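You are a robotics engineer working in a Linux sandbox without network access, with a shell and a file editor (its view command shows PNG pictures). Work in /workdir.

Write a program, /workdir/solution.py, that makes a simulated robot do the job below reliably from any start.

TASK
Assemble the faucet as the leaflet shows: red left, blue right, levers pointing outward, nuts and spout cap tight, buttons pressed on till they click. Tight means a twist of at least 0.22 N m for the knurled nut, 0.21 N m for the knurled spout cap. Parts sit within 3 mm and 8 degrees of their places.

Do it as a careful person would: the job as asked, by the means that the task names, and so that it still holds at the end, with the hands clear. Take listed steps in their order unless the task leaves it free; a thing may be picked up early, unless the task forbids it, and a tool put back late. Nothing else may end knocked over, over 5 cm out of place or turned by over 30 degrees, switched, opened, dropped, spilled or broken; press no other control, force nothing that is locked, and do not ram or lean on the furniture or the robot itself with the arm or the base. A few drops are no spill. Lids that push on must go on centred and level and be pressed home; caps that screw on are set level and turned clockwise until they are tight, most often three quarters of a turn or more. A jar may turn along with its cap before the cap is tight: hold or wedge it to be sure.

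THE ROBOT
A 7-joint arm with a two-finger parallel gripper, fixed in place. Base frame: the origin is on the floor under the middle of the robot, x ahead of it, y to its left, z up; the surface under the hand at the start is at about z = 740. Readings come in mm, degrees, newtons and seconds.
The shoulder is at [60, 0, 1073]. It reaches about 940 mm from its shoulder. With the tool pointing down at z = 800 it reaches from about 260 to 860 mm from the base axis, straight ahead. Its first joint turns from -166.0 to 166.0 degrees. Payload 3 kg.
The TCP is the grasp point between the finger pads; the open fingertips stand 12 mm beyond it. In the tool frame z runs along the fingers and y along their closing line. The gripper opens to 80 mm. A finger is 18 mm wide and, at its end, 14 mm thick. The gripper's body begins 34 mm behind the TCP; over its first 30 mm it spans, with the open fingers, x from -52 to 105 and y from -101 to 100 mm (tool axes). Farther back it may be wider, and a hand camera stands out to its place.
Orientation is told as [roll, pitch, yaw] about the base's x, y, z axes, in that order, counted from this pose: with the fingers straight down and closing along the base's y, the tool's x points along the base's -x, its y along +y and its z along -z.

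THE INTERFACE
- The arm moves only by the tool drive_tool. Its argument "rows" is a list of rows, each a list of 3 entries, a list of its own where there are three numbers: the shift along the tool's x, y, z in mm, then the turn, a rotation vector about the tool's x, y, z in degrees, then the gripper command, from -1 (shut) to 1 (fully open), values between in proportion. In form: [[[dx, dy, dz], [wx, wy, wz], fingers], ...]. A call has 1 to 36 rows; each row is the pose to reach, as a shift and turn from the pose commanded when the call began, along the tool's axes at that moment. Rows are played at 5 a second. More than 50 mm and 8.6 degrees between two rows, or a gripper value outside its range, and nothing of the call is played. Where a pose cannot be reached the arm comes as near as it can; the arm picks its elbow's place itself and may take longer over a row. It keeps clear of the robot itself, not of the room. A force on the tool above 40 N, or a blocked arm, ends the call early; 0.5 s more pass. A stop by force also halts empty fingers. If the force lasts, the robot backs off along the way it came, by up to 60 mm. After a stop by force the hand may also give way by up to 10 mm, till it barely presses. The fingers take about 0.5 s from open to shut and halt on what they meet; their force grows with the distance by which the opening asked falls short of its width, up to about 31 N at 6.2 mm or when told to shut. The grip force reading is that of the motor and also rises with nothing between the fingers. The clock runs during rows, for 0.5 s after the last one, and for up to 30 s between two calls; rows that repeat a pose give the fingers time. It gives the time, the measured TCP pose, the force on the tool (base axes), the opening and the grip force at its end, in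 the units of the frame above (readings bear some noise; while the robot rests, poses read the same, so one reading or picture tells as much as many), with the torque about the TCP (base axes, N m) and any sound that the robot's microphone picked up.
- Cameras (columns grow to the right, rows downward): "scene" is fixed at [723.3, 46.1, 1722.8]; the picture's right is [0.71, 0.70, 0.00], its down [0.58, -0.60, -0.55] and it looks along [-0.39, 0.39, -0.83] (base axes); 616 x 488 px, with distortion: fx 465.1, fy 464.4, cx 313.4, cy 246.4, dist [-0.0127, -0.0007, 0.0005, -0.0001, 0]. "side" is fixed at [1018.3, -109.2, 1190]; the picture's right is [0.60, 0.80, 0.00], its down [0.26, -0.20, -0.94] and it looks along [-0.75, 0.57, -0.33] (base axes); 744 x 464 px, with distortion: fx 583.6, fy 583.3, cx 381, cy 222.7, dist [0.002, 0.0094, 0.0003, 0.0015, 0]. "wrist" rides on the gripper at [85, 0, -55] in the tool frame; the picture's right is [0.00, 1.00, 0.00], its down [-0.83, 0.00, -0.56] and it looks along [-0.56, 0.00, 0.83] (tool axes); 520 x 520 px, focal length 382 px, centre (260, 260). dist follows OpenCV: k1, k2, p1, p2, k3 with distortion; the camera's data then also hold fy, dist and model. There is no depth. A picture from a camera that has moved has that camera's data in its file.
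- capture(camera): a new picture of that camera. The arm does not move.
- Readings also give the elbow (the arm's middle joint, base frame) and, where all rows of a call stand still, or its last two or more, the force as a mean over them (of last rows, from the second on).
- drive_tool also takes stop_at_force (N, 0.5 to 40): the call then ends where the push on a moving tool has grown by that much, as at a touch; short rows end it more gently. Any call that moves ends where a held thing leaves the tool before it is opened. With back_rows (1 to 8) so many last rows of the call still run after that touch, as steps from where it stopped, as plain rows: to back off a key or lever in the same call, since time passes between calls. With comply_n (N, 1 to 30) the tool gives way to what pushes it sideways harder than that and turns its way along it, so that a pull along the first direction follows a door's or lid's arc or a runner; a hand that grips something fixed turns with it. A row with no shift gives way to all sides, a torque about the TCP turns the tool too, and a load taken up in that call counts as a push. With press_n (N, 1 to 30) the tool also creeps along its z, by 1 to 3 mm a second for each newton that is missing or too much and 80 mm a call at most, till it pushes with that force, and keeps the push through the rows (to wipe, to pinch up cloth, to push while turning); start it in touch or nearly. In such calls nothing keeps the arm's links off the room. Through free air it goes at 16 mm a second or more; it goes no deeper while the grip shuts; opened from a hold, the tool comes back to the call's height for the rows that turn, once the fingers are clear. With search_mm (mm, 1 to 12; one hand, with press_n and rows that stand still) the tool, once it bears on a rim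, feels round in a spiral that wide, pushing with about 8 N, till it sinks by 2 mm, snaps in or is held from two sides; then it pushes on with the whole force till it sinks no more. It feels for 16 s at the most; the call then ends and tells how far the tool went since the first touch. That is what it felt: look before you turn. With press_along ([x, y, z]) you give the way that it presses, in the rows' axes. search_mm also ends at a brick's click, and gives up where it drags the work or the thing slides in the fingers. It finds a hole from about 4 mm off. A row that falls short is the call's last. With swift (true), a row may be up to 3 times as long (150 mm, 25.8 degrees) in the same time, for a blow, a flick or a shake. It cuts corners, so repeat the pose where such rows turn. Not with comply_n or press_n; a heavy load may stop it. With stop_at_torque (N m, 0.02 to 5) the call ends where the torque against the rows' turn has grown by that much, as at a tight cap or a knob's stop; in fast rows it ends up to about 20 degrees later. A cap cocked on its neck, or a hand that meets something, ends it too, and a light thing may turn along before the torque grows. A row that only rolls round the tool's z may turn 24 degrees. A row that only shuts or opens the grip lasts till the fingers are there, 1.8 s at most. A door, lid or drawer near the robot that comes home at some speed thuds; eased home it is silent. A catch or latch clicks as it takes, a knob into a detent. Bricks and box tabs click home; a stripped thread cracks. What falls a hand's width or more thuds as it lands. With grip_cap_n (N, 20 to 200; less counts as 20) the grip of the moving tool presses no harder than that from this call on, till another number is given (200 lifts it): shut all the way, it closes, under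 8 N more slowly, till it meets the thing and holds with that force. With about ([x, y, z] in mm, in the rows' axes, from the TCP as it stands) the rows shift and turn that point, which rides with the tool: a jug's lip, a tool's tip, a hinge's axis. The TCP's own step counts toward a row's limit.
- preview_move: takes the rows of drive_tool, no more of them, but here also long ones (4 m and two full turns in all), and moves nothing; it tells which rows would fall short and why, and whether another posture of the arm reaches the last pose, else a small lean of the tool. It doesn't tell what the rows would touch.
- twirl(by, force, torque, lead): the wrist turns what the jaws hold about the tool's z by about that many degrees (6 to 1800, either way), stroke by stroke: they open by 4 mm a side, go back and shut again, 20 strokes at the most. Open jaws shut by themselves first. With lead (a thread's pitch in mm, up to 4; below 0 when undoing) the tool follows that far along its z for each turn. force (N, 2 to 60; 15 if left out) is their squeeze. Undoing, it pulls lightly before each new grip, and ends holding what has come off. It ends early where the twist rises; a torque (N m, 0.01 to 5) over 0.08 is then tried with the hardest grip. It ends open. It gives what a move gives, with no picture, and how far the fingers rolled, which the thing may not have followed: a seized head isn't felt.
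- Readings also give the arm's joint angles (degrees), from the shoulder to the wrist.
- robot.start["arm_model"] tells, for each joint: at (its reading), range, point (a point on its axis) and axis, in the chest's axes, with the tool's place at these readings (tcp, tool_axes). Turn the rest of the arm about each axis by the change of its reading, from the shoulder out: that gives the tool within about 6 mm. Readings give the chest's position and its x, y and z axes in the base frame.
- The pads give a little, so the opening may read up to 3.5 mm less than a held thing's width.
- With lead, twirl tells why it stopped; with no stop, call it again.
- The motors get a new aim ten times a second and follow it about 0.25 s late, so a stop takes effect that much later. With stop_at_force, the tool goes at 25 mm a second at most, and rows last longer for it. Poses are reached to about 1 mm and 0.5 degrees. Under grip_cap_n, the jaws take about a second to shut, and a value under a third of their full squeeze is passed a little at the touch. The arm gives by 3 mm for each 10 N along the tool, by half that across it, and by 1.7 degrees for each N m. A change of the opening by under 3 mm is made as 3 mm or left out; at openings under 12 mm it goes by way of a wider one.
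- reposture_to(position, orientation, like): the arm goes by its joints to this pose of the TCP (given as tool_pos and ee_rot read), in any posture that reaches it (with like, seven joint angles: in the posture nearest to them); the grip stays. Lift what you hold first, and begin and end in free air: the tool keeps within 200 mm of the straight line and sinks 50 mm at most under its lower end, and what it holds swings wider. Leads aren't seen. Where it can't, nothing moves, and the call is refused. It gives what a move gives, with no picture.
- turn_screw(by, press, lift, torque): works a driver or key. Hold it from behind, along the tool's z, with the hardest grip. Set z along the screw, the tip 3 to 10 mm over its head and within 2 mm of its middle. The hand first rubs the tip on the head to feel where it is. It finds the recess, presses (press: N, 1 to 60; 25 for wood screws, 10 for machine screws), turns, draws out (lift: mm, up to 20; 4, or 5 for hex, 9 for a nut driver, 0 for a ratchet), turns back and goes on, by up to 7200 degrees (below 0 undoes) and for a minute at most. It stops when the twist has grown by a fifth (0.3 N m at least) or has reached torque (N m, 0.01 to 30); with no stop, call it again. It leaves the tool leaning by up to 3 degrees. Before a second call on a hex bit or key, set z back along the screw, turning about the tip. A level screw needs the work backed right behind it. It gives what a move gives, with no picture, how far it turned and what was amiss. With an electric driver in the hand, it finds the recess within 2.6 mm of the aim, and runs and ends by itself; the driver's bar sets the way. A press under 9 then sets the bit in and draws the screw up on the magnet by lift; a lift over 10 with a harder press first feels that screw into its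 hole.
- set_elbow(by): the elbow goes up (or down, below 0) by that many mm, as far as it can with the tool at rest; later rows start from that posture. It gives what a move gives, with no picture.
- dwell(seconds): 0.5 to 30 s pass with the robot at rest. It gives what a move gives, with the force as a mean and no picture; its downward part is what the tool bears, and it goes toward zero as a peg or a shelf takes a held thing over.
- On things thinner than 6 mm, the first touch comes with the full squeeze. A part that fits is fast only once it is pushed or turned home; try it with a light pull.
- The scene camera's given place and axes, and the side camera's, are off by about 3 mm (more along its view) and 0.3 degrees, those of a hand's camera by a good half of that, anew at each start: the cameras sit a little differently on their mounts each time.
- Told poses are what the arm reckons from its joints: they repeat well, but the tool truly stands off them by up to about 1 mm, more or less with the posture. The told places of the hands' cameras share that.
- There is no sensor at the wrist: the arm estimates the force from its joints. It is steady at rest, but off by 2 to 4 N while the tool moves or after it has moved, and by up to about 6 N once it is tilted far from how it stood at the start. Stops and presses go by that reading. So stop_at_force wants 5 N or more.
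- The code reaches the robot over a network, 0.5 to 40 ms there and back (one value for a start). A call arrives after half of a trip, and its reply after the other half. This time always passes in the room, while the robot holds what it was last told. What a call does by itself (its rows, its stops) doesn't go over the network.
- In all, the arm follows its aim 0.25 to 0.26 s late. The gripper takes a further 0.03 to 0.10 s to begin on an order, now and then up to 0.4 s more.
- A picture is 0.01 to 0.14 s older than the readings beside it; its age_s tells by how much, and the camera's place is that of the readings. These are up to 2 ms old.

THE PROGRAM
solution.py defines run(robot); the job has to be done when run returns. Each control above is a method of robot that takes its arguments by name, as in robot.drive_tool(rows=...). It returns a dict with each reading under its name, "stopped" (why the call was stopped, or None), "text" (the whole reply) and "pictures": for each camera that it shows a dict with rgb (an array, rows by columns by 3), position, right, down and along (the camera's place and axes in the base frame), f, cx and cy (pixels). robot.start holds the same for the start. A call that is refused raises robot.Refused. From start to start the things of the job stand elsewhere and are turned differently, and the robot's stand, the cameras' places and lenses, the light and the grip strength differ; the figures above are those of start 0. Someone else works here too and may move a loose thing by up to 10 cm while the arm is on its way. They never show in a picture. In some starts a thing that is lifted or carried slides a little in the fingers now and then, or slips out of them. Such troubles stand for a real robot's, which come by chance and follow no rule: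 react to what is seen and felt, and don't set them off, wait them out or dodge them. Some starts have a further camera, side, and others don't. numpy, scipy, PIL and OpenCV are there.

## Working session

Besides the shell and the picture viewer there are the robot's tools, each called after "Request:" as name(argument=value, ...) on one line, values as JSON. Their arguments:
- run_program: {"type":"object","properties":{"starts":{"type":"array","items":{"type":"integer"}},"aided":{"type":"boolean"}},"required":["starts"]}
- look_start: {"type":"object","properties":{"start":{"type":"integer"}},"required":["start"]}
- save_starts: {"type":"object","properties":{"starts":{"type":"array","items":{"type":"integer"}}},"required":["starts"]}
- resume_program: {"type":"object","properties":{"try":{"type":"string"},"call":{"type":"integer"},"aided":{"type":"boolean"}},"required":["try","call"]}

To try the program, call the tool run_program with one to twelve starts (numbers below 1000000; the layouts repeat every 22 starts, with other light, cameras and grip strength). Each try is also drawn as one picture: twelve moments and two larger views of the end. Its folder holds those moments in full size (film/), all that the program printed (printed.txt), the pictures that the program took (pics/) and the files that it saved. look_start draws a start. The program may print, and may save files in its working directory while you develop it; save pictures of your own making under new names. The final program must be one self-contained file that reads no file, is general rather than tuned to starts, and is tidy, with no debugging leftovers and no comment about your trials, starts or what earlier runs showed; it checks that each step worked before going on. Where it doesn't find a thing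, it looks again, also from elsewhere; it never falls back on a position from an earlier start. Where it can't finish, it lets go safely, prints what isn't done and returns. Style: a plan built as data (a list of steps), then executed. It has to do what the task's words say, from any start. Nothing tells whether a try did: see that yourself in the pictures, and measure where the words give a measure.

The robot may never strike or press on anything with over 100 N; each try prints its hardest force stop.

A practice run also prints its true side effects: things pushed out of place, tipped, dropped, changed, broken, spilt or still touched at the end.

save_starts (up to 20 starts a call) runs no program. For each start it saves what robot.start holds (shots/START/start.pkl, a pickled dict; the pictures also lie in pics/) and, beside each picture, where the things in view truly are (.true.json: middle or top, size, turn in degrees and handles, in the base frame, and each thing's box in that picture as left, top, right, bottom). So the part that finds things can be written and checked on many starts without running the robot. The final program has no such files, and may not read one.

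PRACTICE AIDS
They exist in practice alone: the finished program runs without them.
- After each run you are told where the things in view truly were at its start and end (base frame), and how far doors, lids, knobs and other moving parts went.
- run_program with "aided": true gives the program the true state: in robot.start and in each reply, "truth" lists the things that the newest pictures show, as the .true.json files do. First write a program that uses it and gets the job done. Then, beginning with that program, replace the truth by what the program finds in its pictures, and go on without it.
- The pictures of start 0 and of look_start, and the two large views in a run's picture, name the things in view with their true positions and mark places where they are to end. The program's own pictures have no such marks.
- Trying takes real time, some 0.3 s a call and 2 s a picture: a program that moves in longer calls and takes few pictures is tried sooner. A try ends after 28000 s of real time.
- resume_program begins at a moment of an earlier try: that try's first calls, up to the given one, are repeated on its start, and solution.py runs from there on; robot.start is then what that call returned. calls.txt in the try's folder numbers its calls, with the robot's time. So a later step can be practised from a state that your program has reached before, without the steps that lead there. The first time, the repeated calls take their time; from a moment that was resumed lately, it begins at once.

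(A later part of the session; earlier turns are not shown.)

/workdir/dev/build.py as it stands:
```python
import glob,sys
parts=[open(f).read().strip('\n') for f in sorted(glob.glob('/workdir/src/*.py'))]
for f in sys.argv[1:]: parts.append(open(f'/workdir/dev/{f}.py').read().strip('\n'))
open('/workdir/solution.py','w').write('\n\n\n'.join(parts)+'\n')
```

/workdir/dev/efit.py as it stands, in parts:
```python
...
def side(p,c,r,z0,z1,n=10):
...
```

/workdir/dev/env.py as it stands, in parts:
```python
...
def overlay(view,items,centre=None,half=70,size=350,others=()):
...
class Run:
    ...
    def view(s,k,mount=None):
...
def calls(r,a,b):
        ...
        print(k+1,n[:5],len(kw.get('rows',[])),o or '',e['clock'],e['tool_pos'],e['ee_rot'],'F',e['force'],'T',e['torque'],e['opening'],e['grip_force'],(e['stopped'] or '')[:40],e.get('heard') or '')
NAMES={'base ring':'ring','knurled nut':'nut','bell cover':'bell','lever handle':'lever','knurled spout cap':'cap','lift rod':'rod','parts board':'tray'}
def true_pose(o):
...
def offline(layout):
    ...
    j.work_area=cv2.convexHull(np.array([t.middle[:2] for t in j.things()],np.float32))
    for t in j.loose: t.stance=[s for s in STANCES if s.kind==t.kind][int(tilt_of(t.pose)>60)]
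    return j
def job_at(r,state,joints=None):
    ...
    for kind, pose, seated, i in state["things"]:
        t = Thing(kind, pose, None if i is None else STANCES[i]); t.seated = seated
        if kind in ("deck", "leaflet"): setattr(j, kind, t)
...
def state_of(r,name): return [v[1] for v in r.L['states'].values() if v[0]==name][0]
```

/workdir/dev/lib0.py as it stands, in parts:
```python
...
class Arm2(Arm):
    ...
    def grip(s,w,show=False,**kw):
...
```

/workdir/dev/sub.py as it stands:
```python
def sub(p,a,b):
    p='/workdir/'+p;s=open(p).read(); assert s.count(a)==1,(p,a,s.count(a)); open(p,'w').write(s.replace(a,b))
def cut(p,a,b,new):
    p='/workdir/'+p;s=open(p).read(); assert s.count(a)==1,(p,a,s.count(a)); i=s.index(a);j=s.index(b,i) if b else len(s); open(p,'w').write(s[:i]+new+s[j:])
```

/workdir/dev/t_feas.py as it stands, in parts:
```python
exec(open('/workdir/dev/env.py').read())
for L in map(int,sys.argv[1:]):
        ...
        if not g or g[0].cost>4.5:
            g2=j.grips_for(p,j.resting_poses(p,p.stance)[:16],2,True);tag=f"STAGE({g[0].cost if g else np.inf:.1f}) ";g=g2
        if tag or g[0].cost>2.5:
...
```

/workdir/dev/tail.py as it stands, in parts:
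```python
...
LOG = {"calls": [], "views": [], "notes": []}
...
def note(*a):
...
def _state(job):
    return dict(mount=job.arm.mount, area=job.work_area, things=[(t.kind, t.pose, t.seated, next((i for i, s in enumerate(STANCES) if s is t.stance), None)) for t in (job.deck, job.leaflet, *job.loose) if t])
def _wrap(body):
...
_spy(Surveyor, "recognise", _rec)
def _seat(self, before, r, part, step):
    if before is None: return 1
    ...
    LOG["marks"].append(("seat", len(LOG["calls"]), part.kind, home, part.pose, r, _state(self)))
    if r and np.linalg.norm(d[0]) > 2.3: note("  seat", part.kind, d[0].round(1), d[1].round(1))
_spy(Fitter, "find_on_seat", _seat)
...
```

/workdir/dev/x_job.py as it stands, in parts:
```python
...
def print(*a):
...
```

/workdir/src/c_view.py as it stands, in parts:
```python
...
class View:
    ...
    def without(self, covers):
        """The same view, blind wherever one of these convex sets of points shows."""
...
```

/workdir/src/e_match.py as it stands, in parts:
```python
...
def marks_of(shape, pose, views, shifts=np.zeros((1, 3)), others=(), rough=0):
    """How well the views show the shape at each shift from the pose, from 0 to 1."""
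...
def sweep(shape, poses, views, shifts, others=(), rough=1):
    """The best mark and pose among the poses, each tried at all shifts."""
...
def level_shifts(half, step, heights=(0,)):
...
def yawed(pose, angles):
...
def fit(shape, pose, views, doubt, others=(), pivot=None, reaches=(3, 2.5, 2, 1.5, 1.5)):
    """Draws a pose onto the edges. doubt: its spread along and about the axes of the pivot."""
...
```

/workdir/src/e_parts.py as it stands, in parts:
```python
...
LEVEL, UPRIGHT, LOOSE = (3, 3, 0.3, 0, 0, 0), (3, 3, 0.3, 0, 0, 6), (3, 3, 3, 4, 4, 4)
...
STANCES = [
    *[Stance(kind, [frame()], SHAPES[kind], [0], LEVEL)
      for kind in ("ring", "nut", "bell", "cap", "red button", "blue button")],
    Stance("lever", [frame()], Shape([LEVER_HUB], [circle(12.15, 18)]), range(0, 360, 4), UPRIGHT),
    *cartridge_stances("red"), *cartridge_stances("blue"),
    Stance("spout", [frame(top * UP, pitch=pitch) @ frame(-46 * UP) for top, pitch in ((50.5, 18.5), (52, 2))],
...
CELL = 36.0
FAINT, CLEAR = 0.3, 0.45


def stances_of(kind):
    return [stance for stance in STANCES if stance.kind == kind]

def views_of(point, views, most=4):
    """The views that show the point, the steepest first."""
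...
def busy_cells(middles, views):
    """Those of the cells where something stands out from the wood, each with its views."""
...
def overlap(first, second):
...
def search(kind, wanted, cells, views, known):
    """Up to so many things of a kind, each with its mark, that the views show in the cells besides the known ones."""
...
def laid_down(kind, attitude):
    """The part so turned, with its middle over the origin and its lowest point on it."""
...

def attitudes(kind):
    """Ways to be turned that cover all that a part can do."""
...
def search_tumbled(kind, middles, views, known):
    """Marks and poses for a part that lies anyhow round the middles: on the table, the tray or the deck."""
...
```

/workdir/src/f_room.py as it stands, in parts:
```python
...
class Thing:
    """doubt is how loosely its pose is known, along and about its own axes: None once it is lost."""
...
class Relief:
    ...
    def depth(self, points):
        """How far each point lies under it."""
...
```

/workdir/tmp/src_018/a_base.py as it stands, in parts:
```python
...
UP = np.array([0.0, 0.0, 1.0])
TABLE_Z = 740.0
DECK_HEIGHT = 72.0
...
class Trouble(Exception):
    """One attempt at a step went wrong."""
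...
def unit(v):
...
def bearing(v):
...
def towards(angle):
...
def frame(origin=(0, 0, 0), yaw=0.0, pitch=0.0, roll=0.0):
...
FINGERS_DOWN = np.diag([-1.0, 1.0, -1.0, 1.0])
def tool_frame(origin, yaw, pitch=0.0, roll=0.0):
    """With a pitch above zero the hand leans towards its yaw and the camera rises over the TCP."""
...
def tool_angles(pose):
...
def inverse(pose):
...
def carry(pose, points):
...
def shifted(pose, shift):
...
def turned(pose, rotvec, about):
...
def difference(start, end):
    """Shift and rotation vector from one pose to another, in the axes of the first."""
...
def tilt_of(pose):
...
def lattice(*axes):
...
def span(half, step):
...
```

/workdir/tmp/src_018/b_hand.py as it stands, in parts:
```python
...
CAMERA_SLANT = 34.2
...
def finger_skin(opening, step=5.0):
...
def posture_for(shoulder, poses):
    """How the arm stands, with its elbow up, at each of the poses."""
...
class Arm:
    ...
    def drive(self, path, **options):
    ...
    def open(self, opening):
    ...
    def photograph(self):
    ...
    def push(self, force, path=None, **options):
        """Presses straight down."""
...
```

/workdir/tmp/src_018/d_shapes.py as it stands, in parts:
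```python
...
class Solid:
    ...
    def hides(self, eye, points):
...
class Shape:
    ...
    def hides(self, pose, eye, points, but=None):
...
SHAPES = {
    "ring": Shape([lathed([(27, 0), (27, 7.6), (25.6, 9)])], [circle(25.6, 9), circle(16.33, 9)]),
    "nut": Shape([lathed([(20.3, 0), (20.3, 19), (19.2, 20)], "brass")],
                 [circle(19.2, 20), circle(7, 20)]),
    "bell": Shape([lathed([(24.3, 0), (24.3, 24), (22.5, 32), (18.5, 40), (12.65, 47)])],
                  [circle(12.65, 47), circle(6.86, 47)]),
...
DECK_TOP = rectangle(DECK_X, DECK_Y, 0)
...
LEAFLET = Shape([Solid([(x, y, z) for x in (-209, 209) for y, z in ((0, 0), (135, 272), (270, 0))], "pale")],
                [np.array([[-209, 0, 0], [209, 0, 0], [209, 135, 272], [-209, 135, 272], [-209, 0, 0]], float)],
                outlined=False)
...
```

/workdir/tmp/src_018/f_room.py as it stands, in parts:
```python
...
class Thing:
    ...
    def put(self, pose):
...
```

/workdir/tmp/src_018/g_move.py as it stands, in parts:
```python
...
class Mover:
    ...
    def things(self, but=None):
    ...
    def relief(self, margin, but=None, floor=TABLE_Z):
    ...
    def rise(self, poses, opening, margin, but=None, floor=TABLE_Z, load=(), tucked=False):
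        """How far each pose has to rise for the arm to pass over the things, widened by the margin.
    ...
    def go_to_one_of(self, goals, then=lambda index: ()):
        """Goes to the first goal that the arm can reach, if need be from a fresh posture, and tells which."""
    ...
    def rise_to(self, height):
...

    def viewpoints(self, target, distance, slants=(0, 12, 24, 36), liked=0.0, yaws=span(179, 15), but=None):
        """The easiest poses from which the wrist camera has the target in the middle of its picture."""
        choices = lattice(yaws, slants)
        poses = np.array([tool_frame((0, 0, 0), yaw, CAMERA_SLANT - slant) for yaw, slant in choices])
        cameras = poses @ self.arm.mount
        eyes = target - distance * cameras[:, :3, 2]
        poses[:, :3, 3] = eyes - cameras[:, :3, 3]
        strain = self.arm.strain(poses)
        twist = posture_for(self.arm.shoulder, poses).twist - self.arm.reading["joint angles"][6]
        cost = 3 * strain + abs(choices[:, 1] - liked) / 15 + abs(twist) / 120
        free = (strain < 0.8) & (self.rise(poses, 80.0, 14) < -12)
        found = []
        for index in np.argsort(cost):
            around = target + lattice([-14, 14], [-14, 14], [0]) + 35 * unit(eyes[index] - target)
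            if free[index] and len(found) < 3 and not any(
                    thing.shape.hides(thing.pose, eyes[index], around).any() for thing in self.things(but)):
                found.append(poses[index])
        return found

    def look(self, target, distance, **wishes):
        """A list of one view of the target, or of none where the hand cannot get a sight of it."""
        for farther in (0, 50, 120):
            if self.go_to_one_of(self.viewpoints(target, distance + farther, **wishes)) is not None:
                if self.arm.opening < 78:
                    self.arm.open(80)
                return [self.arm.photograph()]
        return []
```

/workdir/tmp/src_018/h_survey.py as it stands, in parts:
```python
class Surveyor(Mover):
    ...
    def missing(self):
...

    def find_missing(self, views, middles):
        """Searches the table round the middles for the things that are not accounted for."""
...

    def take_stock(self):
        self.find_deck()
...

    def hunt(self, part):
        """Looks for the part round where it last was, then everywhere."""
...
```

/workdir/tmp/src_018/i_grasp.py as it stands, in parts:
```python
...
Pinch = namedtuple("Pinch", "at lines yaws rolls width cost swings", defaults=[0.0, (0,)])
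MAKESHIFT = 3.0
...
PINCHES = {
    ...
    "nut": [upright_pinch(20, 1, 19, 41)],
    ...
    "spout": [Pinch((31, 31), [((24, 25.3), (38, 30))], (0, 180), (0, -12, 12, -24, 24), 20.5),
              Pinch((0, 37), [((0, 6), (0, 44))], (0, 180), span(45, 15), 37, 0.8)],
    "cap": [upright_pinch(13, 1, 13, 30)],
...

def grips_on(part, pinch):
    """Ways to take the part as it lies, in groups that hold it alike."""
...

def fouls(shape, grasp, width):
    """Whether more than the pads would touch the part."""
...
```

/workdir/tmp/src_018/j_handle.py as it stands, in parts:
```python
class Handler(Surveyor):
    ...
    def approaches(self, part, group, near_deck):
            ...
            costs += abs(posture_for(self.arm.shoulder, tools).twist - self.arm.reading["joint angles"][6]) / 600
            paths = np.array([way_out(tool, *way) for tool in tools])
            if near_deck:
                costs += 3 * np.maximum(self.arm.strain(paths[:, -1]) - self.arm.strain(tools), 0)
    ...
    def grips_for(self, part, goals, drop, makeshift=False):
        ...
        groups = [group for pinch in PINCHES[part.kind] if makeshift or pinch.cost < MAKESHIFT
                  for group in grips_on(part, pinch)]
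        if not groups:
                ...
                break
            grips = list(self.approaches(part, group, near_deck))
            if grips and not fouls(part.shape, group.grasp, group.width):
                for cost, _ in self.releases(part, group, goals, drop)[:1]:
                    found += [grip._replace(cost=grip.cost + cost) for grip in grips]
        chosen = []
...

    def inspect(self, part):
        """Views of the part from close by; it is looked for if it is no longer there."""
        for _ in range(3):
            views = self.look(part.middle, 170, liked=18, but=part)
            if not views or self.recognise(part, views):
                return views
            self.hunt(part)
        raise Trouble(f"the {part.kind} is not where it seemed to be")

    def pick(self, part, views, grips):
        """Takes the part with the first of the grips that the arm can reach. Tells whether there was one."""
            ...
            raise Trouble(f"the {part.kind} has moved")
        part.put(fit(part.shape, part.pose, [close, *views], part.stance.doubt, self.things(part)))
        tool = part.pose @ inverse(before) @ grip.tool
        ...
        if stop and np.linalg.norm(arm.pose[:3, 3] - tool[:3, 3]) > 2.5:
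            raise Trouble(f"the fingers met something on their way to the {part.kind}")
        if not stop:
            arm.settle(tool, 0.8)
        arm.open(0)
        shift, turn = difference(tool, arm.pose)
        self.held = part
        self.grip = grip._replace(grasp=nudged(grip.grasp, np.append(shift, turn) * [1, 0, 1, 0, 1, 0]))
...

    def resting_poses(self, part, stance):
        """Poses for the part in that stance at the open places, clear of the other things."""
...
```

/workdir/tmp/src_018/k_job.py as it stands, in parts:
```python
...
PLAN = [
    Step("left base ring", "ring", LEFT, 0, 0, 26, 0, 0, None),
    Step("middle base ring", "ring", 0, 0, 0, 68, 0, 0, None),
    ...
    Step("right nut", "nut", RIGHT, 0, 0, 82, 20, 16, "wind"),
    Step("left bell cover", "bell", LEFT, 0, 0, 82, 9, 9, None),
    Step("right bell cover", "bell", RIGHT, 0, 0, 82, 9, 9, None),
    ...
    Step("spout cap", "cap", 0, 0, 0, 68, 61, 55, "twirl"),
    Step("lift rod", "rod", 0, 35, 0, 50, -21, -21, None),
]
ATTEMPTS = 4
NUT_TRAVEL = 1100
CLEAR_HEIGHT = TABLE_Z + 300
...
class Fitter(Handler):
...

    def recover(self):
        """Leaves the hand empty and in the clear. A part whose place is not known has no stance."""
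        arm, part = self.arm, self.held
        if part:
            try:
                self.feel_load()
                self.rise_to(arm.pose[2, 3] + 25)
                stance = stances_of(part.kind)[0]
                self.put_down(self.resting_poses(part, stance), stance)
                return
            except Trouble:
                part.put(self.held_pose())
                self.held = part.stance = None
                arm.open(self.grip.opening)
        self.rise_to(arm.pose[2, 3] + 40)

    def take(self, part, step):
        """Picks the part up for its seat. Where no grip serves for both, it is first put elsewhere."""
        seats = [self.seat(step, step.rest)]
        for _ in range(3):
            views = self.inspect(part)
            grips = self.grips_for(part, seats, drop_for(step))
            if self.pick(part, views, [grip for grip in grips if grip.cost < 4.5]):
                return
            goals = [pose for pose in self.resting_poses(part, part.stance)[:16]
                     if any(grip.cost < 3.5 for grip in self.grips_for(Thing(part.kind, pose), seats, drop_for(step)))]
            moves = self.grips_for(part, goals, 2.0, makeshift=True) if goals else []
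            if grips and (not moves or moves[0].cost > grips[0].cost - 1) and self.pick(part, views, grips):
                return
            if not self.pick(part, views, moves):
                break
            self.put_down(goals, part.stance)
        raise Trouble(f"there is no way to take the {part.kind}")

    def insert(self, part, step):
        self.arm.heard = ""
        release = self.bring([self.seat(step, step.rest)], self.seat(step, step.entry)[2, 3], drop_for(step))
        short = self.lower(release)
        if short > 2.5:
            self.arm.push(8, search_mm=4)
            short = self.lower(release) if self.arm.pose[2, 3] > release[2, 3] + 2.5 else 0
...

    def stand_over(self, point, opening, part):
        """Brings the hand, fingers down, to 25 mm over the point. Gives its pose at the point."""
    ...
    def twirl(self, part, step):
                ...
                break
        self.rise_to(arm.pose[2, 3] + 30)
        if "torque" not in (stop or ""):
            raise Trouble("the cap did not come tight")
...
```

```bash
cd /workdir/dev; export OMP_NUM_THREADS=1; python3 - <<'E'
from sub import *
h='src/h_survey.py'
cut(h,'    def find_missing(self','    def take_stock','''    def table_cells(self, views, middles):
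        covers = [carry(self.deck.pose, DECK_TOP)]
        covers += [carry(self.leaflet.pose, LEAFLET.corners)] if self.leaflet else []
        return busy_cells(middles, [view.without(covers) for view in views])

    def overviews(self):
        """Views of the whole table and the spots to search in them; then with more views from other places."""
        views = []
        for front, back, first in ((-150, 130, 450), (-90, 80, 360)):
            row = np.arange(-first, first + 1, 180)
            for x, y in [(x, front) for x in row] + [(x, back) for x in row[::-1]]:
                views += self.look(carry(self.deck.pose, [x, y, -DECK_HEIGHT]), 400, slants=(0, 12, 24, 36, 48))
            yield views, carry(self.deck.pose, lattice(span(650, CELL), span(360, CELL), [-DECK_HEIGHT]))

    def survey(self):
        """Searches the table for the things that are not accounted for."""
        for views, middles in self.overviews():
            cells = self.table_cells(views, middles)
            for kind, count in self.missing().items():
                self.loose += [thing for _, thing in search(kind, count, cells, views, self.things())]
            for tray in [thing for thing in self.loose if thing.kind == "tray" and "rod" in self.missing()]:
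                rod = Thing("rod", tray.pose @ frame(6 * UP), LOOSE)
                if self.recognise(rod, self.close_views(rod)):
                    self.loose.append(rod)
            if not self.missing():
                return

''')
cut(h,'    def hunt(self',None,'''    def search_rounds(self, spot):
        """Views and the spots to search in them: round one place, then everywhere."""
        target, views = spot + self.relief(0).depth(spot) * UP, []
        for turn, slant in ((0, 0), (-80, 28), (80, 28)):
            views += self.look(target, 290, slants=(0, 14, 28, 42), liked=slant,
                               yaws=bearing(spot) + turn + span(60, 15))
        yield views, spot + level_shifts(150, CELL)
        yield from self.overviews()

    def sightings(self, kind, views, middles):
        """What may be a part of that kind, the likeliest first."""
        found = search(kind, 2, self.table_cells(views, middles), views, self.things())
        found = [(mark + USUAL, thing) for mark, thing in found] + search_tumbled(kind, middles, views, self.things())
        chosen = []
        for mark, thing in sorted(found, key=by_mark, reverse=True):
            if mark >= FAINT and len(chosen) < 3 and not any(overlap(thing, other) for other in chosen):
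                chosen.append(thing)
        return chosen

    def hunt(self, part):
        """Finds a part that is not where it was."""
        self.loose.remove(part)
        try:
            for views, middles in self.search_rounds(part.middle * [1, 1, 0] + TABLE_Z * UP):
                for thing in self.sightings(part.kind, views, middles):
                    self.loose.append(thing)
                    real = self.recognise(thing, self.close_views(thing))
                    self.loose.remove(thing)
                    if real:
                        part.put(thing.pose)
                        part.doubt = thing.doubt
                        return
        finally:
            self.loose.append(part)
        raise Trouble(f"the {part.kind} was not found")

    def close_views(self, part):
        """One view from close by; two from different sides where the part's height is in doubt."""
        views = self.look(part.middle, 170, liked=18, but=part)
        if views and part.doubt == LOOSE:
            aside = tool_angles(self.arm.pose)[0] + np.outer([1, -1], range(60, 150, 15)).ravel()
            views += self.look(part.middle, 170, slants=(24, 36, 48), liked=36, yaws=aside, but=part)
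        return views

    def recognise(self, part, views):
        """Whether the views show the part at about its place. If so its pose is bettered."""
        others = self.things(part)
        angles = span(9, 3) if any(part.doubt[3:]) else [0]
        _, pose = sweep(part.shape, yawed(part.pose, angles), views, level_shifts(6, 0.75), others)
        pose = fit(part.shape, pose, views, part.doubt, others, reaches=(6, 4, 3, 2, 1.5, 1.5))
        mark = marks_of(part.shape, pose, views, others=others)[0]
        if mark >= FAINT:
            part.put(pose)
        return mark >= FAINT
''')
sub('src/e_parts.py','FAINT, CLEAR = 0.3, 0.45\n','FAINT, CLEAR = 0.3, 0.45\nUSUAL = 0.1\n')
E
cat > q.py <<'E'
from env import *
r=Run('018_start17');calls(r,733,742)
E
python3 q.py | cut -c1-200
```

```text
733 drive 3  1122.6 [608.6, -438.4, 888.4] [-0.2, 3.7, 1.8] F [-0.7, -2.2, -1.4] T [0.2, 0.02, -0.12] 49.6 0.1  
734 drive 2  1123.5 [608.3, -438.1, 928.2] [-0.2, 3.7, 1.8] F [-2.0, 0.0, -1.1] T [-0.26, -0.15, -0.04] 49.6 0.0  
735 preview_move 
736 drive 22  1128.7 [476.3, 160.0, 1027.4] [-0.2, 27.3, 69.4] F [-1.6, 0.3, -0.2] T [-0.14, -0.16, 0.14] 49.6 0.0  
737 drive 8  1130.8 [436.2, 339.5, 1046.2] [-0.1, 34.1, 89.9] F [-1.4, 1.3, -1.5] T [-0.28, -0.13, 0.18] 49.6 0.0  
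738 drive 3  1132.1 [436.2, 339.5, 1046.2] [-0.1, 34.1, 89.9] F [-1.6, 1.3, -1.6] T [-0.28, -0.14, 0.18] 79.6 0.0  
739 dwell 0 {'seconds': 0.5} 1133.1 [436.2, 339.5, 1046.2] [-0.1, 34.1, 89.9] F [-1.6, 1.1, -1.5] T [-0.28, -0.14, 0.19] 79.6 0.1  
740 capture 
741 preview_move 
742 drive 10  1135.7 [456.5, 154.1, 1045.0] [-0.1, 34.3, 60.1] F [-0.9, 1.1, 0.2] T [-0.17, -0.01, 0.12] 79.6 0.0  
```

```bash
cd /workdir/dev; export OMP_NUM_THREADS=1; python3 - <<'E'
from sub import *
m='src/g_move.py'
cut(m,'    def viewpoints(self',None,'''    def viewpoints(self, target, distance, slants=(0, 12, 24, 36), liked=0.0, yaws=span(179, 15), but=None):
        """The easiest poses from which the wrist camera has the target in the middle of its picture."""
        choices = lattice(yaws, slants, (0, 50, 120))
        poses = np.array([tool_frame((0, 0, 0), yaw, CAMERA_SLANT - slant) for yaw, slant, _ in choices])
        cameras = poses @ self.arm.mount
        eyes = target - (distance + choices[:, 2:]) * cameras[:, :3, 2]
        poses[:, :3, 3] = eyes - cameras[:, :3, 3]
        strain = self.arm.strain(poses)
        twist = posture_for(self.arm.shoulder, poses).twist - self.arm.reading["joint angles"][6]
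        cost = 3 * strain + abs(choices[:, 1] - liked) / 15 + abs(twist) / 120 + choices[:, 2] / 15
        free = np.flatnonzero((strain < 0.8) & (self.rise(poses, 80.0, 14) < -12))
        found = []
        for index in free[np.argsort(cost[free])]:
            around = target + lattice([-14, 14], [-14, 14], [0]) + 35 * unit(eyes[index] - target)
            hidden = np.any([thing.shape.hides(thing.pose, eyes[index], around) for thing in self.things(but)]
                            or [[False]], 0)
            found.append((hidden.sum(), poses[index]))
            if sum(not hidden for hidden, _ in found) == 6:
                break
        return [pose for _, pose in sorted(found, key=by_mark)[:6]]

    def look(self, target, distance, **wishes):
        """A list of one view of the target, or of none where the hand cannot get a sight of it."""
        if self.go_to_one_of(self.viewpoints(target, distance, **wishes)) is None:
            return []
        if self.arm.opening < 78:
            self.arm.open(80)
        return [self.arm.photograph()]
''')
g='src/i_grasp.py'
sub(g,'''              Pinch((0, 37), [((0, 6), (0, 44))], (0, 180), span(45, 15), 37, 0.8)],''','''              Pinch((0, 37), [((0, 6), (0, 44))], (0, 180), span(45, 15), 37, 0.8),
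              Pinch((101, 45), [((99, 49), (108, 33))], (0, 180), (-90, 90), 18, MAKESHIFT)],''')
cut(g,'def grips_on(','def fouls(','''def grips_on(part, pinch, raises):
    """Ways to take the part as it lies, in groups that hold it alike."""
    at = np.array([pinch.at[0], 0, pinch.at[1]])
    ends = np.insert(np.array(pinch.lines, float), 1, 0, axis=2)
    lines, lengths = np.linspace(ends[:, 0], ends[:, 1], 20), np.linalg.norm(ends[:, 1] - ends[:, 0], axis=1)
    for yaw, pitch, roll, swing in lattice(pinch.yaws, range(-180, 180, 5), pinch.rolls, pinch.swings):
        grasp = turned(tool_frame(at, yaw, pitch), roll * unit(ends[0, 1] - ends[0, 0]), ends[0, 0])
        poses = turned(part.pose, swing * UP, carry(part.pose, at)) @ symmetries(part.kind)
        ups = (poses @ grasp)[:, 2, :3]
        usable = (ups[:, 2] < -0.38) & (abs(ups[:, 1]) < min(abs(ups[:, 1]).min() + 0.06, 0.45))
        while usable.any():
            alike = usable & (np.linalg.norm(ups - ups[usable.argmax()], axis=1) < 0.06)
            usable &= ~alike
            tool, opening = poses[alike][0] @ grasp, min(pinch.width + SLACK + abs(swing) / 2, 80)
            lift = max(part.low[2] + FINGER_GAP - carry(tool, finger_skin(opening))[:, 2].min(), 0)
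            for aside, higher in lattice((0, -3.5, 3.5, -6.5, 6.5), raises):
                shift = (lift + higher) * UP + aside * unit(np.cross(tool[:3, 1], UP))
                moved = grasp @ frame((shift - (shift @ tool[:3, 1]) * tool[:3, 1]) @ tool[:3, :3])
                x, _, z = np.moveaxis(carry(inverse(moved), lines), -1, 0)
                touch = (np.mean((abs(x) < 8.5) & (z > -7) & (z < 11.7), 0) * lengths).min()
                if touch >= 3.4:
                    cost = (tilt_of(tool @ FINGERS_DOWN) / 70 + 2 * abs(tool[2, 1]) + abs(swing) / 40
                            + (aside / 5) ** 2 + higher / 8 + 2 / touch)
                    yield Grip(pinch.cost + cost, poses[alike] @ moved, moved, pinch.width, opening)


''')
h='src/j_handle.py'
sub(h,'''for group in grips_on(part, pinch)]''','''for group in grips_on(part, pinch, (0, 4, 7.5) if makeshift else [0])]''')
sub(h,'''            grips = list(self.approaches(part, group, near_deck))
            if grips and not fouls(part.shape, group.grasp, group.width):
''','''            grips = list(self.approaches(part, group, near_deck))
            if grips and not (fouls(part.shape, group.grasp, group.width) or
                              fouls(part.shape, inverse(part.pose) @ group.tool[0], group.opening - 6)):
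''')
sub(h,'''            paths = np.array([way_out(tool, *way) for tool in tools])
''','''            for failed in part.failed_grips:
                costs += 2.5 * (np.linalg.norm((tools - failed)[:, :3] * [30, 30, 30, 1], axis=(1, 2)) < 12)
            paths = np.array([way_out(tool, *way) for tool in tools])
''')
cut(h,'    def inspect(self','    def pick(','''    def inspect(self, part):
        """Views of the part from close by; it is looked for if it is no longer there."""
        for _ in range(3):
            views = self.close_views(part)
            if not views or self.recognise(part, views):
                return views
            self.hunt(part)
        raise Trouble(f"the {part.kind} is not where it seemed to be")

''')
sub(h,'part.stance.doubt','part.doubt')
sub(h,'''            raise Trouble(f"the fingers met something''','''            part.failed_grips.append(grip.tool)
            raise Trouble(f"the fingers met something''')
cut(h,'    def resting_poses(self',None,'''    def resting_poses(self, part, rest):
        """Poses for the part, resting like that at the open places, clear of the other things."""
        yaws = [0] if len(symmetries(part.kind)) > 2 and tilt_of(rest) < 5 else range(0, 360, 45)
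        poses = [frame(spot, yaw) @ rest for spot in self.free_spots(part) for yaw in yaws]
        relief = self.relief(15, part, 0)
        return [pose for pose in poses if relief.depth(carry(pose, part.shape.corners)).max() < 0][:16]

    def put_down(self, goals):
        part = self.held
        self.lower(self.bring(goals, TABLE_Z, 2.0))
        self.let_go()
        part.doubt = min(stances_of(part.kind), key=lambda stance: abs(tilt_of(stance.poses[0]) - tilt_of(part.pose))).doubt
''')
E
sed -n '/def carry_out/,/def stand_over/p' ../src/k_job.py | head -5
```

```text
    def carry_out(self, step):
        part = self.choose(step.kind, self.seat(step, step.home)[:3, 3])
        for _ in range(ATTEMPTS):
            try:
                if not (part.seated or part.stance or self.find_on_seat(part, step)):
```

```bash
cd /workdir/dev; export OMP_NUM_THREADS=1; python3 - <<'E'
from sub import *
h='src/j_handle.py'
cut(h,'    def put_down(self',None,'''    def put_down(self, goals, doubt):
        part = self.held
        below = np.vstack([carry(goal, part.shape.corners) for goal in goals]) * [1, 1, 0]
        self.lower(self.bring(goals, self.relief(0).depth(below).max(), 2.0))
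        self.let_go()
        part.doubt = doubt

    def set_aside(self):
        """Puts the held part at an open place, or else back where it came from."""
        part = self.held
        for rest, doubt in rests_of(part.kind):
            goals = self.resting_poses(part, rest)
            if self.releases(part, self.grip, goals, 2.0):
                return self.put_down(goals, doubt)
        return self.put_down([part.pose], part.doubt or LOOSE)
''')
sub('src/e_parts.py','''def attitudes(kind):''','''def rests_of(kind):
    """Poses in which the part can be put on the table, each with its doubt: upright, then on its side."""
    usual = [(stance.poses[0], stance.doubt) for stance in STANCES if stance.kind == kind != "rod"]
    return (usual + [(laid_down(kind, frame(roll=90)), LOOSE)])[:2]


def attitudes(kind):''')
cut('src/e_parts.py','def stances_of(','def views_of(','')
k='src/k_job.py'
sub(k,'part.seated or part.stance or','part.seated or part.doubt or')
cut(k,'    def recover(self','    def stand_over(','''    def recover(self):
        """Leaves the hand empty and in the clear."""
        arm, part = self.arm, self.held
        if part:
            try:
                self.feel_load()
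                self.rise_to(arm.pose[2, 3] + 25)
                self.set_aside()
                return
            except Trouble:
                part.put(self.held_pose())
                self.held = part.doubt = None
                arm.open(self.grip.opening)
        self.rise_to(arm.pose[2, 3] + 40)

    def staging(self, part, seats, drop):
        """Grips and goals for putting the part where, and as, it can be taken for its seat; and its doubt there."""
        best = np.inf, [], [], None
        for rank, (rest, doubt) in enumerate(rests_of(part.kind)):
            if best[0] > 8:
                poses = self.resting_poses(part, rest)
                goals = [pose for pose in poses if any(
                    grip.cost < EASY - 1 for grip in self.grips_for(Thing(part.kind, pose), seats, drop))] or poses
                grips = self.grips_for(part, goals, 2.0, makeshift=True)
                if grips and grips[0].cost + 5 * rank < best[0]:
                    best = grips[0].cost + 5 * rank, grips, goals, doubt
        return best[1:]

    def take(self, part, step):
        """Picks the part up for its seat. Where no grip serves for both, it is first put elsewhere."""
        seats, drop = [self.seat(step, step.rest)], drop_for(step)
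        for _ in range(4):
            views = self.inspect(part)
            grips = self.grips_for(part, seats, drop)
            if self.pick(part, views, [grip for grip in grips if grip.cost < EASY]):
                return
            moves, goals, doubt = self.staging(part, seats, drop)
            if grips and (not moves or moves[0].cost > grips[0].cost - 1) and self.pick(part, views, grips):
                return
            if not self.pick(part, views, moves):
                break
            self.put_down(goals, doubt)
        raise Trouble(f"there is no way to take the {part.kind}")

    def insert(self, part, step):
        self.arm.heard = ""
        release = self.bring([self.seat(step, step.rest)], self.seat(step, step.entry)[2, 3], drop_for(step))
        short = self.lower(release)
        if short > 2.5:
            self.arm.push(8, search_mm=4)
            short = self.lower(release) if self.arm.pose[2, 3] > release[2, 3] + 2.5 else 0
        if short > min(10, step.entry - step.rest - 2):
            raise Trouble(f"the {part.kind} sticks {short:.0f} mm above its seat")
        self.let_go()
        part.put(self.seat(step, step.rest))
        part.seated, part.doubt = short <= 2.5, None
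        if not (part.seated or self.find_on_seat(part, step, GLIMPSED) and part.seated):
            raise Trouble(f"the {part.kind} has not gone down onto its seat")

    def confirm(self, part, step):
        """Looks whether the part is where it belongs. One that was felt to come fast need not show clearly."""
        home = self.seat(step, step.home)
        if self.find_on_seat(part, step, GLIMPSED):
            if not part.seated or part.pose[2, 3] - home[2, 3] > 2.8:
                raise Trouble(f"the {part.kind} is askew or stands too high")
        elif not step.fasten:
            part.seated, part.doubt = False, None
            raise Trouble(f"the {part.kind} is not on its seat")
        part.put(home)

    def find_on_seat(self, part, step, least=CLEAR):
        """Whether the part shows on what is to carry it. If so it is noted whether it is down on its seat."""
        shape, home, others = part.shape, self.seat(step, step.home), self.things(part)
        if np.linalg.norm((part.pose - home)[:2, 3]) > 60:
            return False
        keyed = len(symmetries(part.kind)) < 3
        poses = [pose for height in np.arange(step.home - 1, step.entry + 3)
                 for pose in yawed(self.seat(step, height), span(3 * keyed, 3))]
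        target, views = carry(home, [0, 0, shape.corners[:, 2].max() - 5]), []
        for slant, turns in ((38, span(179, 15)), (30, span(30, 15)), (30, 180 + span(30, 15))):
            views += self.look(target, 145, slants=(slant - 4, slant + 7), liked=slant,
                               yaws=bearing(self.deck.pose[:3, 0]) + turns, but=part)
            _, pose = sweep(shape, poses, views, level_shifts(0.8, 0.8), others, rough=0)
            pose = fit(shape, pose, views, (0.15, 0.15, 1.5, 1, 1, 2 * keyed), others)
            mark, (shift, turn) = marks_of(shape, pose, views, others=others)[0], difference(home, pose)
            if mark >= CLEAR and shift[2] < 2 and np.linalg.norm(turn) < 4:
                break
        if mark < (least if shift[2] < 2.8 else max(least, 0.4)):
            return False
        part.put(pose)
        part.seated = shift[2] < step.rest - step.home + 2.8 and np.linalg.norm(turn) < 6
        part.doubt = (1, 1, 2, 2, 2, 4 * keyed)
        return True

''')
sub(k,'ATTEMPTS = 4\n','ATTEMPTS = 5\nEASY = 4.5\n')
sub('src/e_parts.py','FAINT, CLEAR = 0.3, 0.45\n','GLIMPSED, FAINT, CLEAR = 0.2, 0.3, 0.45\n')
sub(k,'''            arm.open(0)
            nearly''','''            arm.open(0)
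            self.feel_seated(part, PINCHES[part.kind][0].width)
            nearly''')
sub(k,'''        self.rise_to(arm.pose[2, 3] + 30)
        if "torque" not in''','''        self.feel_seated(part, PINCHES[part.kind][0].width + 8)
        self.rise_to(arm.pose[2, 3] + 30)
        if "torque" not in''')
sub(k,'''    def stand_over(''','''    def feel_seated(self, part, opening):
        if abs(self.arm.opening - opening) > 5:
            part.seated, part.doubt = False, None
            self.arm.open(opening + 10)
            raise Trouble(f"the fingers do not feel the {part.kind} on its seat")

    def stand_over(''')
# harness
sub('dev/tail.py','next((i for i, s in enumerate(STANCES) if s is t.stance), None))','t.doubt)')
sub('dev/tail.py','t = Thing(kind, pose, None if i is None else STANCES[i])','t = Thing(kind, pose, STANCES[i].doubt if isinstance(i, int) else i)')
sub('dev/env.py','t = Thing(kind, pose, None if i is None else STANCES[i])','t = Thing(kind, pose, STANCES[i].doubt if isinstance(i, int) else i)')
sub('dev/env.py','t.stance=[s for s in STANCES if s.kind==t.kind][int(tilt_of(t.pose)>60)]','t.doubt=[s for s in STANCES if s.kind==t.kind][int(tilt_of(t.pose)>60)].doubt')
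sub('dev/tail.py','def _seat(self, before, r, part, step):','def _seat(self, before, r, part, step, *_):')
sub('dev/tail.py','np.linalg.norm(d[0]) > 2.3','(d[0][2] > 2 or np.linalg.norm(d[1]) > 4)')
sub('dev/t_feas.py',"g2=j.grips_for(p,j.resting_poses(p,p.stance)[:16],2,True)","g2=j.staging(p,[seat],drop)[0]")
E
grep -n "stance" ../src/[g-l]*.py; cat > q.py <<'E'
from env import *
for n in ('018_start20','017_start11','018_start14'):
  r=Run(n)
  for k,c in enumerate(r.calls):
    if c[0]=='twirl': print(k,c[2]['opening'],c[2]['tool_pos'],c[2]['text'][-330:] if n[-1]=='0' else c[2]['stopped'])
r=Run('018_start17')
ks=[k for k,v in enumerate(r.L['views']) if v[0]>733][:24]
j=job_at(r,state_of(r,'spout'));sp=[t for t in j.loose if t.kind=='spout'][0];j.loose.remove(sp)
views=[r.view(k) for k in ks];spot=np.array([608.,-438,740])
views=views_of(spot,views,4);print(len(views),[np.linalg.norm(v.eye-spot) for v in views])
t=time.time();F=search_tumbled('spout',spot+level_shifts(150,CELL),views,j.things());print(time.time()-t)
for m,th in F[:6]: print(round(m,2),th.middle,angles(th.pose))
cv2.imwrite('../tmp/a.png',np.hstack([overlay(v,[(SHAPES['spout'],F[0][1].pose)],np.array([639,-466,771.]),110,400) for v in views[:3]]))
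E
python3 q.py | cut -c1-400
```

```text
../src/g_move.py:99:    def viewpoints(self, target, distance, slants=(0, 12, 24, 36), liked=0.0, yaws=span(179, 15), but=None):
../src/g_move.py:104:        eyes = target - (distance + choices[:, 2:]) * cameras[:, :3, 2]
../src/g_move.py:120:    def look(self, target, distance, **wishes):
../src/g_move.py:122:        if self.go_to_one_of(self.viewpoints(target, distance, **wishes)) is None:
../src/h_survey.py:40:        for turn, x, distance, slant in ((-90, -102, 180, 34), (-90, 0, 300, 0), (0, 102, 180, 34), (0, -102, 190, 5),
../src/h_survey.py:43:            views += self.look(carry(deck, [x, -10, 13]), distance, slants=(slant, 20), liked=slant,
../src/i_grasp.py:77:    return any((solid.distance(points) < 0.4).any() for solid in shape.solids)
775 45.4 [484.7, 414.1, 885.3] [-0.1, -0.1, -0.3]
mean force: [-0.23, -0.21, -0.46]
torque: [0.0, -0.11, -0.2]
opening: 45.4
grip_force: 0.0
joint angles: [35.5, 22.4, 8.8, 118.3, -4.2, 39.3, 97.4]
elbow: [212.0, 124.1, 1333.9]
chest position: [-0.0, 0.0, 1073.1]
chest axes: [[1.0, 0.0, 0.0], [0.0, 1.0, 0.0], [0.0, 0.0, 1.0]]
fingers rolled: 1040.0
strokes: 7
776 46.1 [484.3, 414.1, 883.2] .01, -0.01, -0.17]
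opening: 46.1
grip_force: 0.0
joint angles: [42.2, 22.4, 2.2, 118.1, -1.6, 39.5, -23.8]
elbow: [203.8, 133.9, 1333.9]
chest position: [-0.0, 0.0, 1073.1]
chest axes: [[1.0, 0.0, 0.0], [0.0, 1.0, 0.0], [0.0, 0.0, 1.0]]
fingers rolled: 480.0
strokes: 6
stopped: the twist at the wrist rose to the torque asked for
662 44.6 [535.0, 0.3, 883.4] None
663 44.6 [534.5, -0.9, 880.9] the twist at the wrist rose to the torque asked for
860 45.3 [484.0, 413.6, 883.0] None
861 45.2 [484.6, 414.2, 881.4] None
862 45.6 [485.2, 413.3, 883.3] the twist at the wrist rose to the torque asked for
4 [np.float64(410.0400071250151), np.float64(414.8415684544978), np.float64(417.6975511886754), np.float64(420.7666791366844)]
203.4076418876648
0.31 [ 621.31 -275.33  885.6 ] [171.15  73.92 169.65]
0.25 [ 619.26 -293.42  885.66] [-84.3   89.1   96.18]
0.25 [ 648.31 -479.41  836.32] [ -70.74  -76.48 -177.87]
0.24 [ 656.32 -469.05  775.05] [90.92  4.4  14.29]
0.24 [ 621.08 -294.89  884.6 ] [-177.19   74.12 -172.9 ]
0.22 [ 633.86 -456.27  815.83] [89.65 58.48 91.46]
```

View /workdir/tmp/a.png

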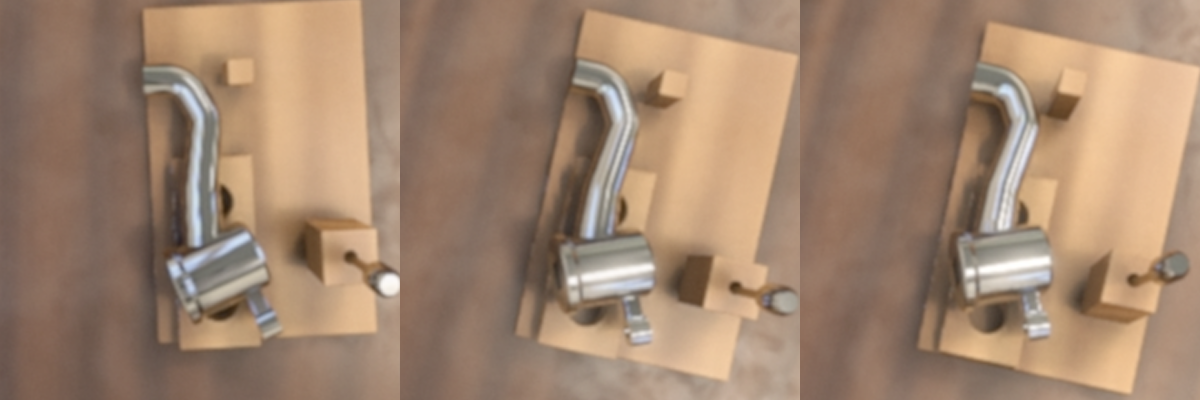

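```bash
cd /workdir/dev; export OMP_NUM_THREADS=1; sed -i 's/PINCHES\[part.kind\]\[0\].width + 8)/PINCHES[part.kind][0].width + 15)/' ../src/k_job.py; cat > q.py <<'E'
from env import *
r=Run('018_start17')
ks=[k for k,v in enumerate(r.L['views']) if v[0]>733][:24]
j=job_at(r,state_of(r,'spout'));sp=[t for t in j.loose if t.kind=='spout'][0];j.loose.remove(sp)
views=[r.view(k) for k in ks];spot=np.array([608.,-438,740])
views=views_of(spot,views,4);S=SHAPES['spout'];c=np.array([639,-466,771.])
print([v.eye for v in views])
best=[]
for yaw in range(0,360,3):
  for roll in (90,-90):
    for pitch in (-12,0,12):
      p=frame(yaw=yaw,pitch=pitch,roll=roll);p=shifted(p,c-carry(p,S.middle))
      best.append(sweep(S,[p],views[:1],level_shifts(12,2)))
m,p=max(best,key=by_mark);print(m,angles(p))
p=fit(S,p,views,(3,3,3,8,8,8),j.things(),frame(c),(6,5,4,3,2,1.5));print(angles(p),carry(p,S.middle),marks_of(S,p,views,others=j.things()),[marks_of(S,p,views[:1],rough=k) for k in range(3)])
pickle.dump(p,open('../tmp/p.pkl','wb'))
A=attitudes('spout');d=[np.linalg.norm(difference(a,p)[1]) for a in A];print(len(A))
for k in np.argsort(d)[:5]:
    q=shifted(A[k],[*c[:2],746]);print(round(d[k]),[round(sweep(S,[q],views[:1],level_shifts(21,3),rough=ro)[0],2) for ro in (1,2)],carry(q,S.middle))
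cv2.imwrite('../tmp/a.png',np.hstack([overlay(v,[(S,p)],c,110,400) for v in views[:3]]))
E
python3 q.py | cut -c1-400
```

```text
[array([ 664.27, -508.4 , 1140.01]), array([ 713.78, -419.6 , 1140.71]), array([ 663.52, -329.44, 1139.5 ]), array([ 494.18, -509.26, 1138.76])]
0.3935965406262447 [-66. -12.  90.]
[-66.02 -11.12  84.71] [ 637.2  -464.67  769.21] [0.22] [array([0.37]), array([0.33]), array([0.25])]
4392
12 [np.float64(0.32), np.float64(0.26)] [ 639.  -466.   766.5]
14 [np.float64(0.29), np.float64(0.25)] [ 639.  -466.   766.5]
15 [np.float64(0.26), np.float64(0.21)] [ 639.   -466.    773.61]
15 [np.float64(0.22), np.float64(0.19)] [ 639.  -466.   766.5]
16 [np.float64(0.24), np.float64(0.22)] [ 639.   -466.    773.61]
```

View /workdir/tmp/a.png

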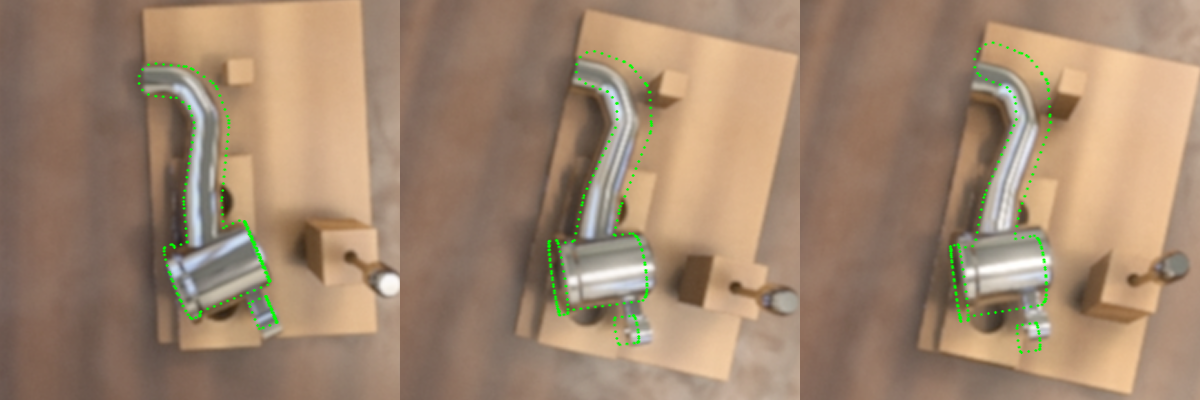

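```bash
cd /workdir/dev; cat > x_drop.py <<'E'
NAMES={'base ring':'ring','knurled nut':'nut','bell cover':'bell','lever handle':'lever','knurled spout cap':'cap','lift rod':'rod'}
def body(robot):
    j = Fitter(robot); arm = j.arm
    j.take_stock(); LOG["state"] = _state(j); LOG["drops"] = []
    rng = np.random.default_rng(int(abs(j.deck.pose[0, 3]) * 1000))
    parts = [p for p in j.loose if p.kind != "tray"]; tray = [p for p in j.loose if p.kind == "tray"]
    parts = [parts[k] for k in rng.permutation(len(parts))]
    parts.sort(key=lambda p: p.kind not in ("rod", "spout"))
    for n, part in enumerate(parts):
        try:
            views = j.inspect(part)
            if not j.pick(part, views, j.grips_for(part, [shifted(part.pose, 150 * UP)], 2.0)): continue
            mode = rng.choice(["deck", "table", "tilt"], p=[0.4, 0.15, 0.45]) if n > 1 else "table"
            spots = j.free_spots(part)
            spot = carry(j.deck.pose, [rng.uniform(-130, 130), rng.uniform(-55, 10), 0]) if mode == "deck" else spots[rng.integers(len(spots))]
            z = 925 if mode == "deck" else 850
            pitch = tool_angles(arm.pose)[1] + (rng.choice([-1, 1]) * rng.uniform(45, 65) if mode == "tilt" else 0)
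            goals = [tool_frame([*spot[:2], z + 25], bearing(spot) + yaw, np.clip(pitch, -65, 65)) for yaw in rng.permutation([0, 30, -30, 60, -60, 90, -90, 180, 150])]
            goals.sort(key=lambda g: arm.strain(g[None])[0] > 0.5)
            if j.go_to_one_of(goals[:4]) is None: j.set_aside(); continue
            part.put(j.held_pose()); j.held = None
            arm.fingers = 1.0
            arm.drive([shifted(arm.pose, k * 22 * towards(a)) for a in [rng.uniform(0, 360)] for k in (1, 2, 3)])
            arm.robot.dwell(seconds=2)
            j.loose.remove(part); spot = part.middle * [1, 1, 0] + TABLE_Z * UP
            first = len(LOG["views"])
            views, _ = next(j.search_rounds(spot))
            truth = [o for c in LOG["calls"][-12:] for o in c[2].get("truth") or [] if NAMES.get(o["name"], o["name"]) == part.kind]
            truth = [o for o in truth if all(np.linalg.norm(t.middle - o["centre"]) > 12 for t in j.loose if t.kind == part.kind)]
            o = min(truth, key=lambda o: np.linalg.norm((o["centre"] - spot)[:2])) if truth else None
            LOG["drops"].append((part.kind, spot, list(range(first, len(LOG["views"]))), _state(j), o, len(LOG["calls"])))
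            note(part.kind, mode, o and (np.round(o["centre"] - spot).astype(int).tolist(), o["tilt"]))
            if o:
                pose = frame(yaw=o["yaw"], roll=o["tilt"]); part.put(shifted(pose, o["centre"] - carry(pose, part.shape.middle))); j.loose.append(part)
        except Trouble as e:
            note(part.kind, e); j.recover()
run = _wrap(body)
E
cd ..; python3 - <<'E'
import sys; sys.path.insert(0,'/workdir/dev')
from sub import *
sub('src/h_survey.py',' + search_tumbled(kind, middles, views, self.things())',' #TUMBLE')
E
python3 dev/build.py tail x_drop
```

```text
(no output)
```

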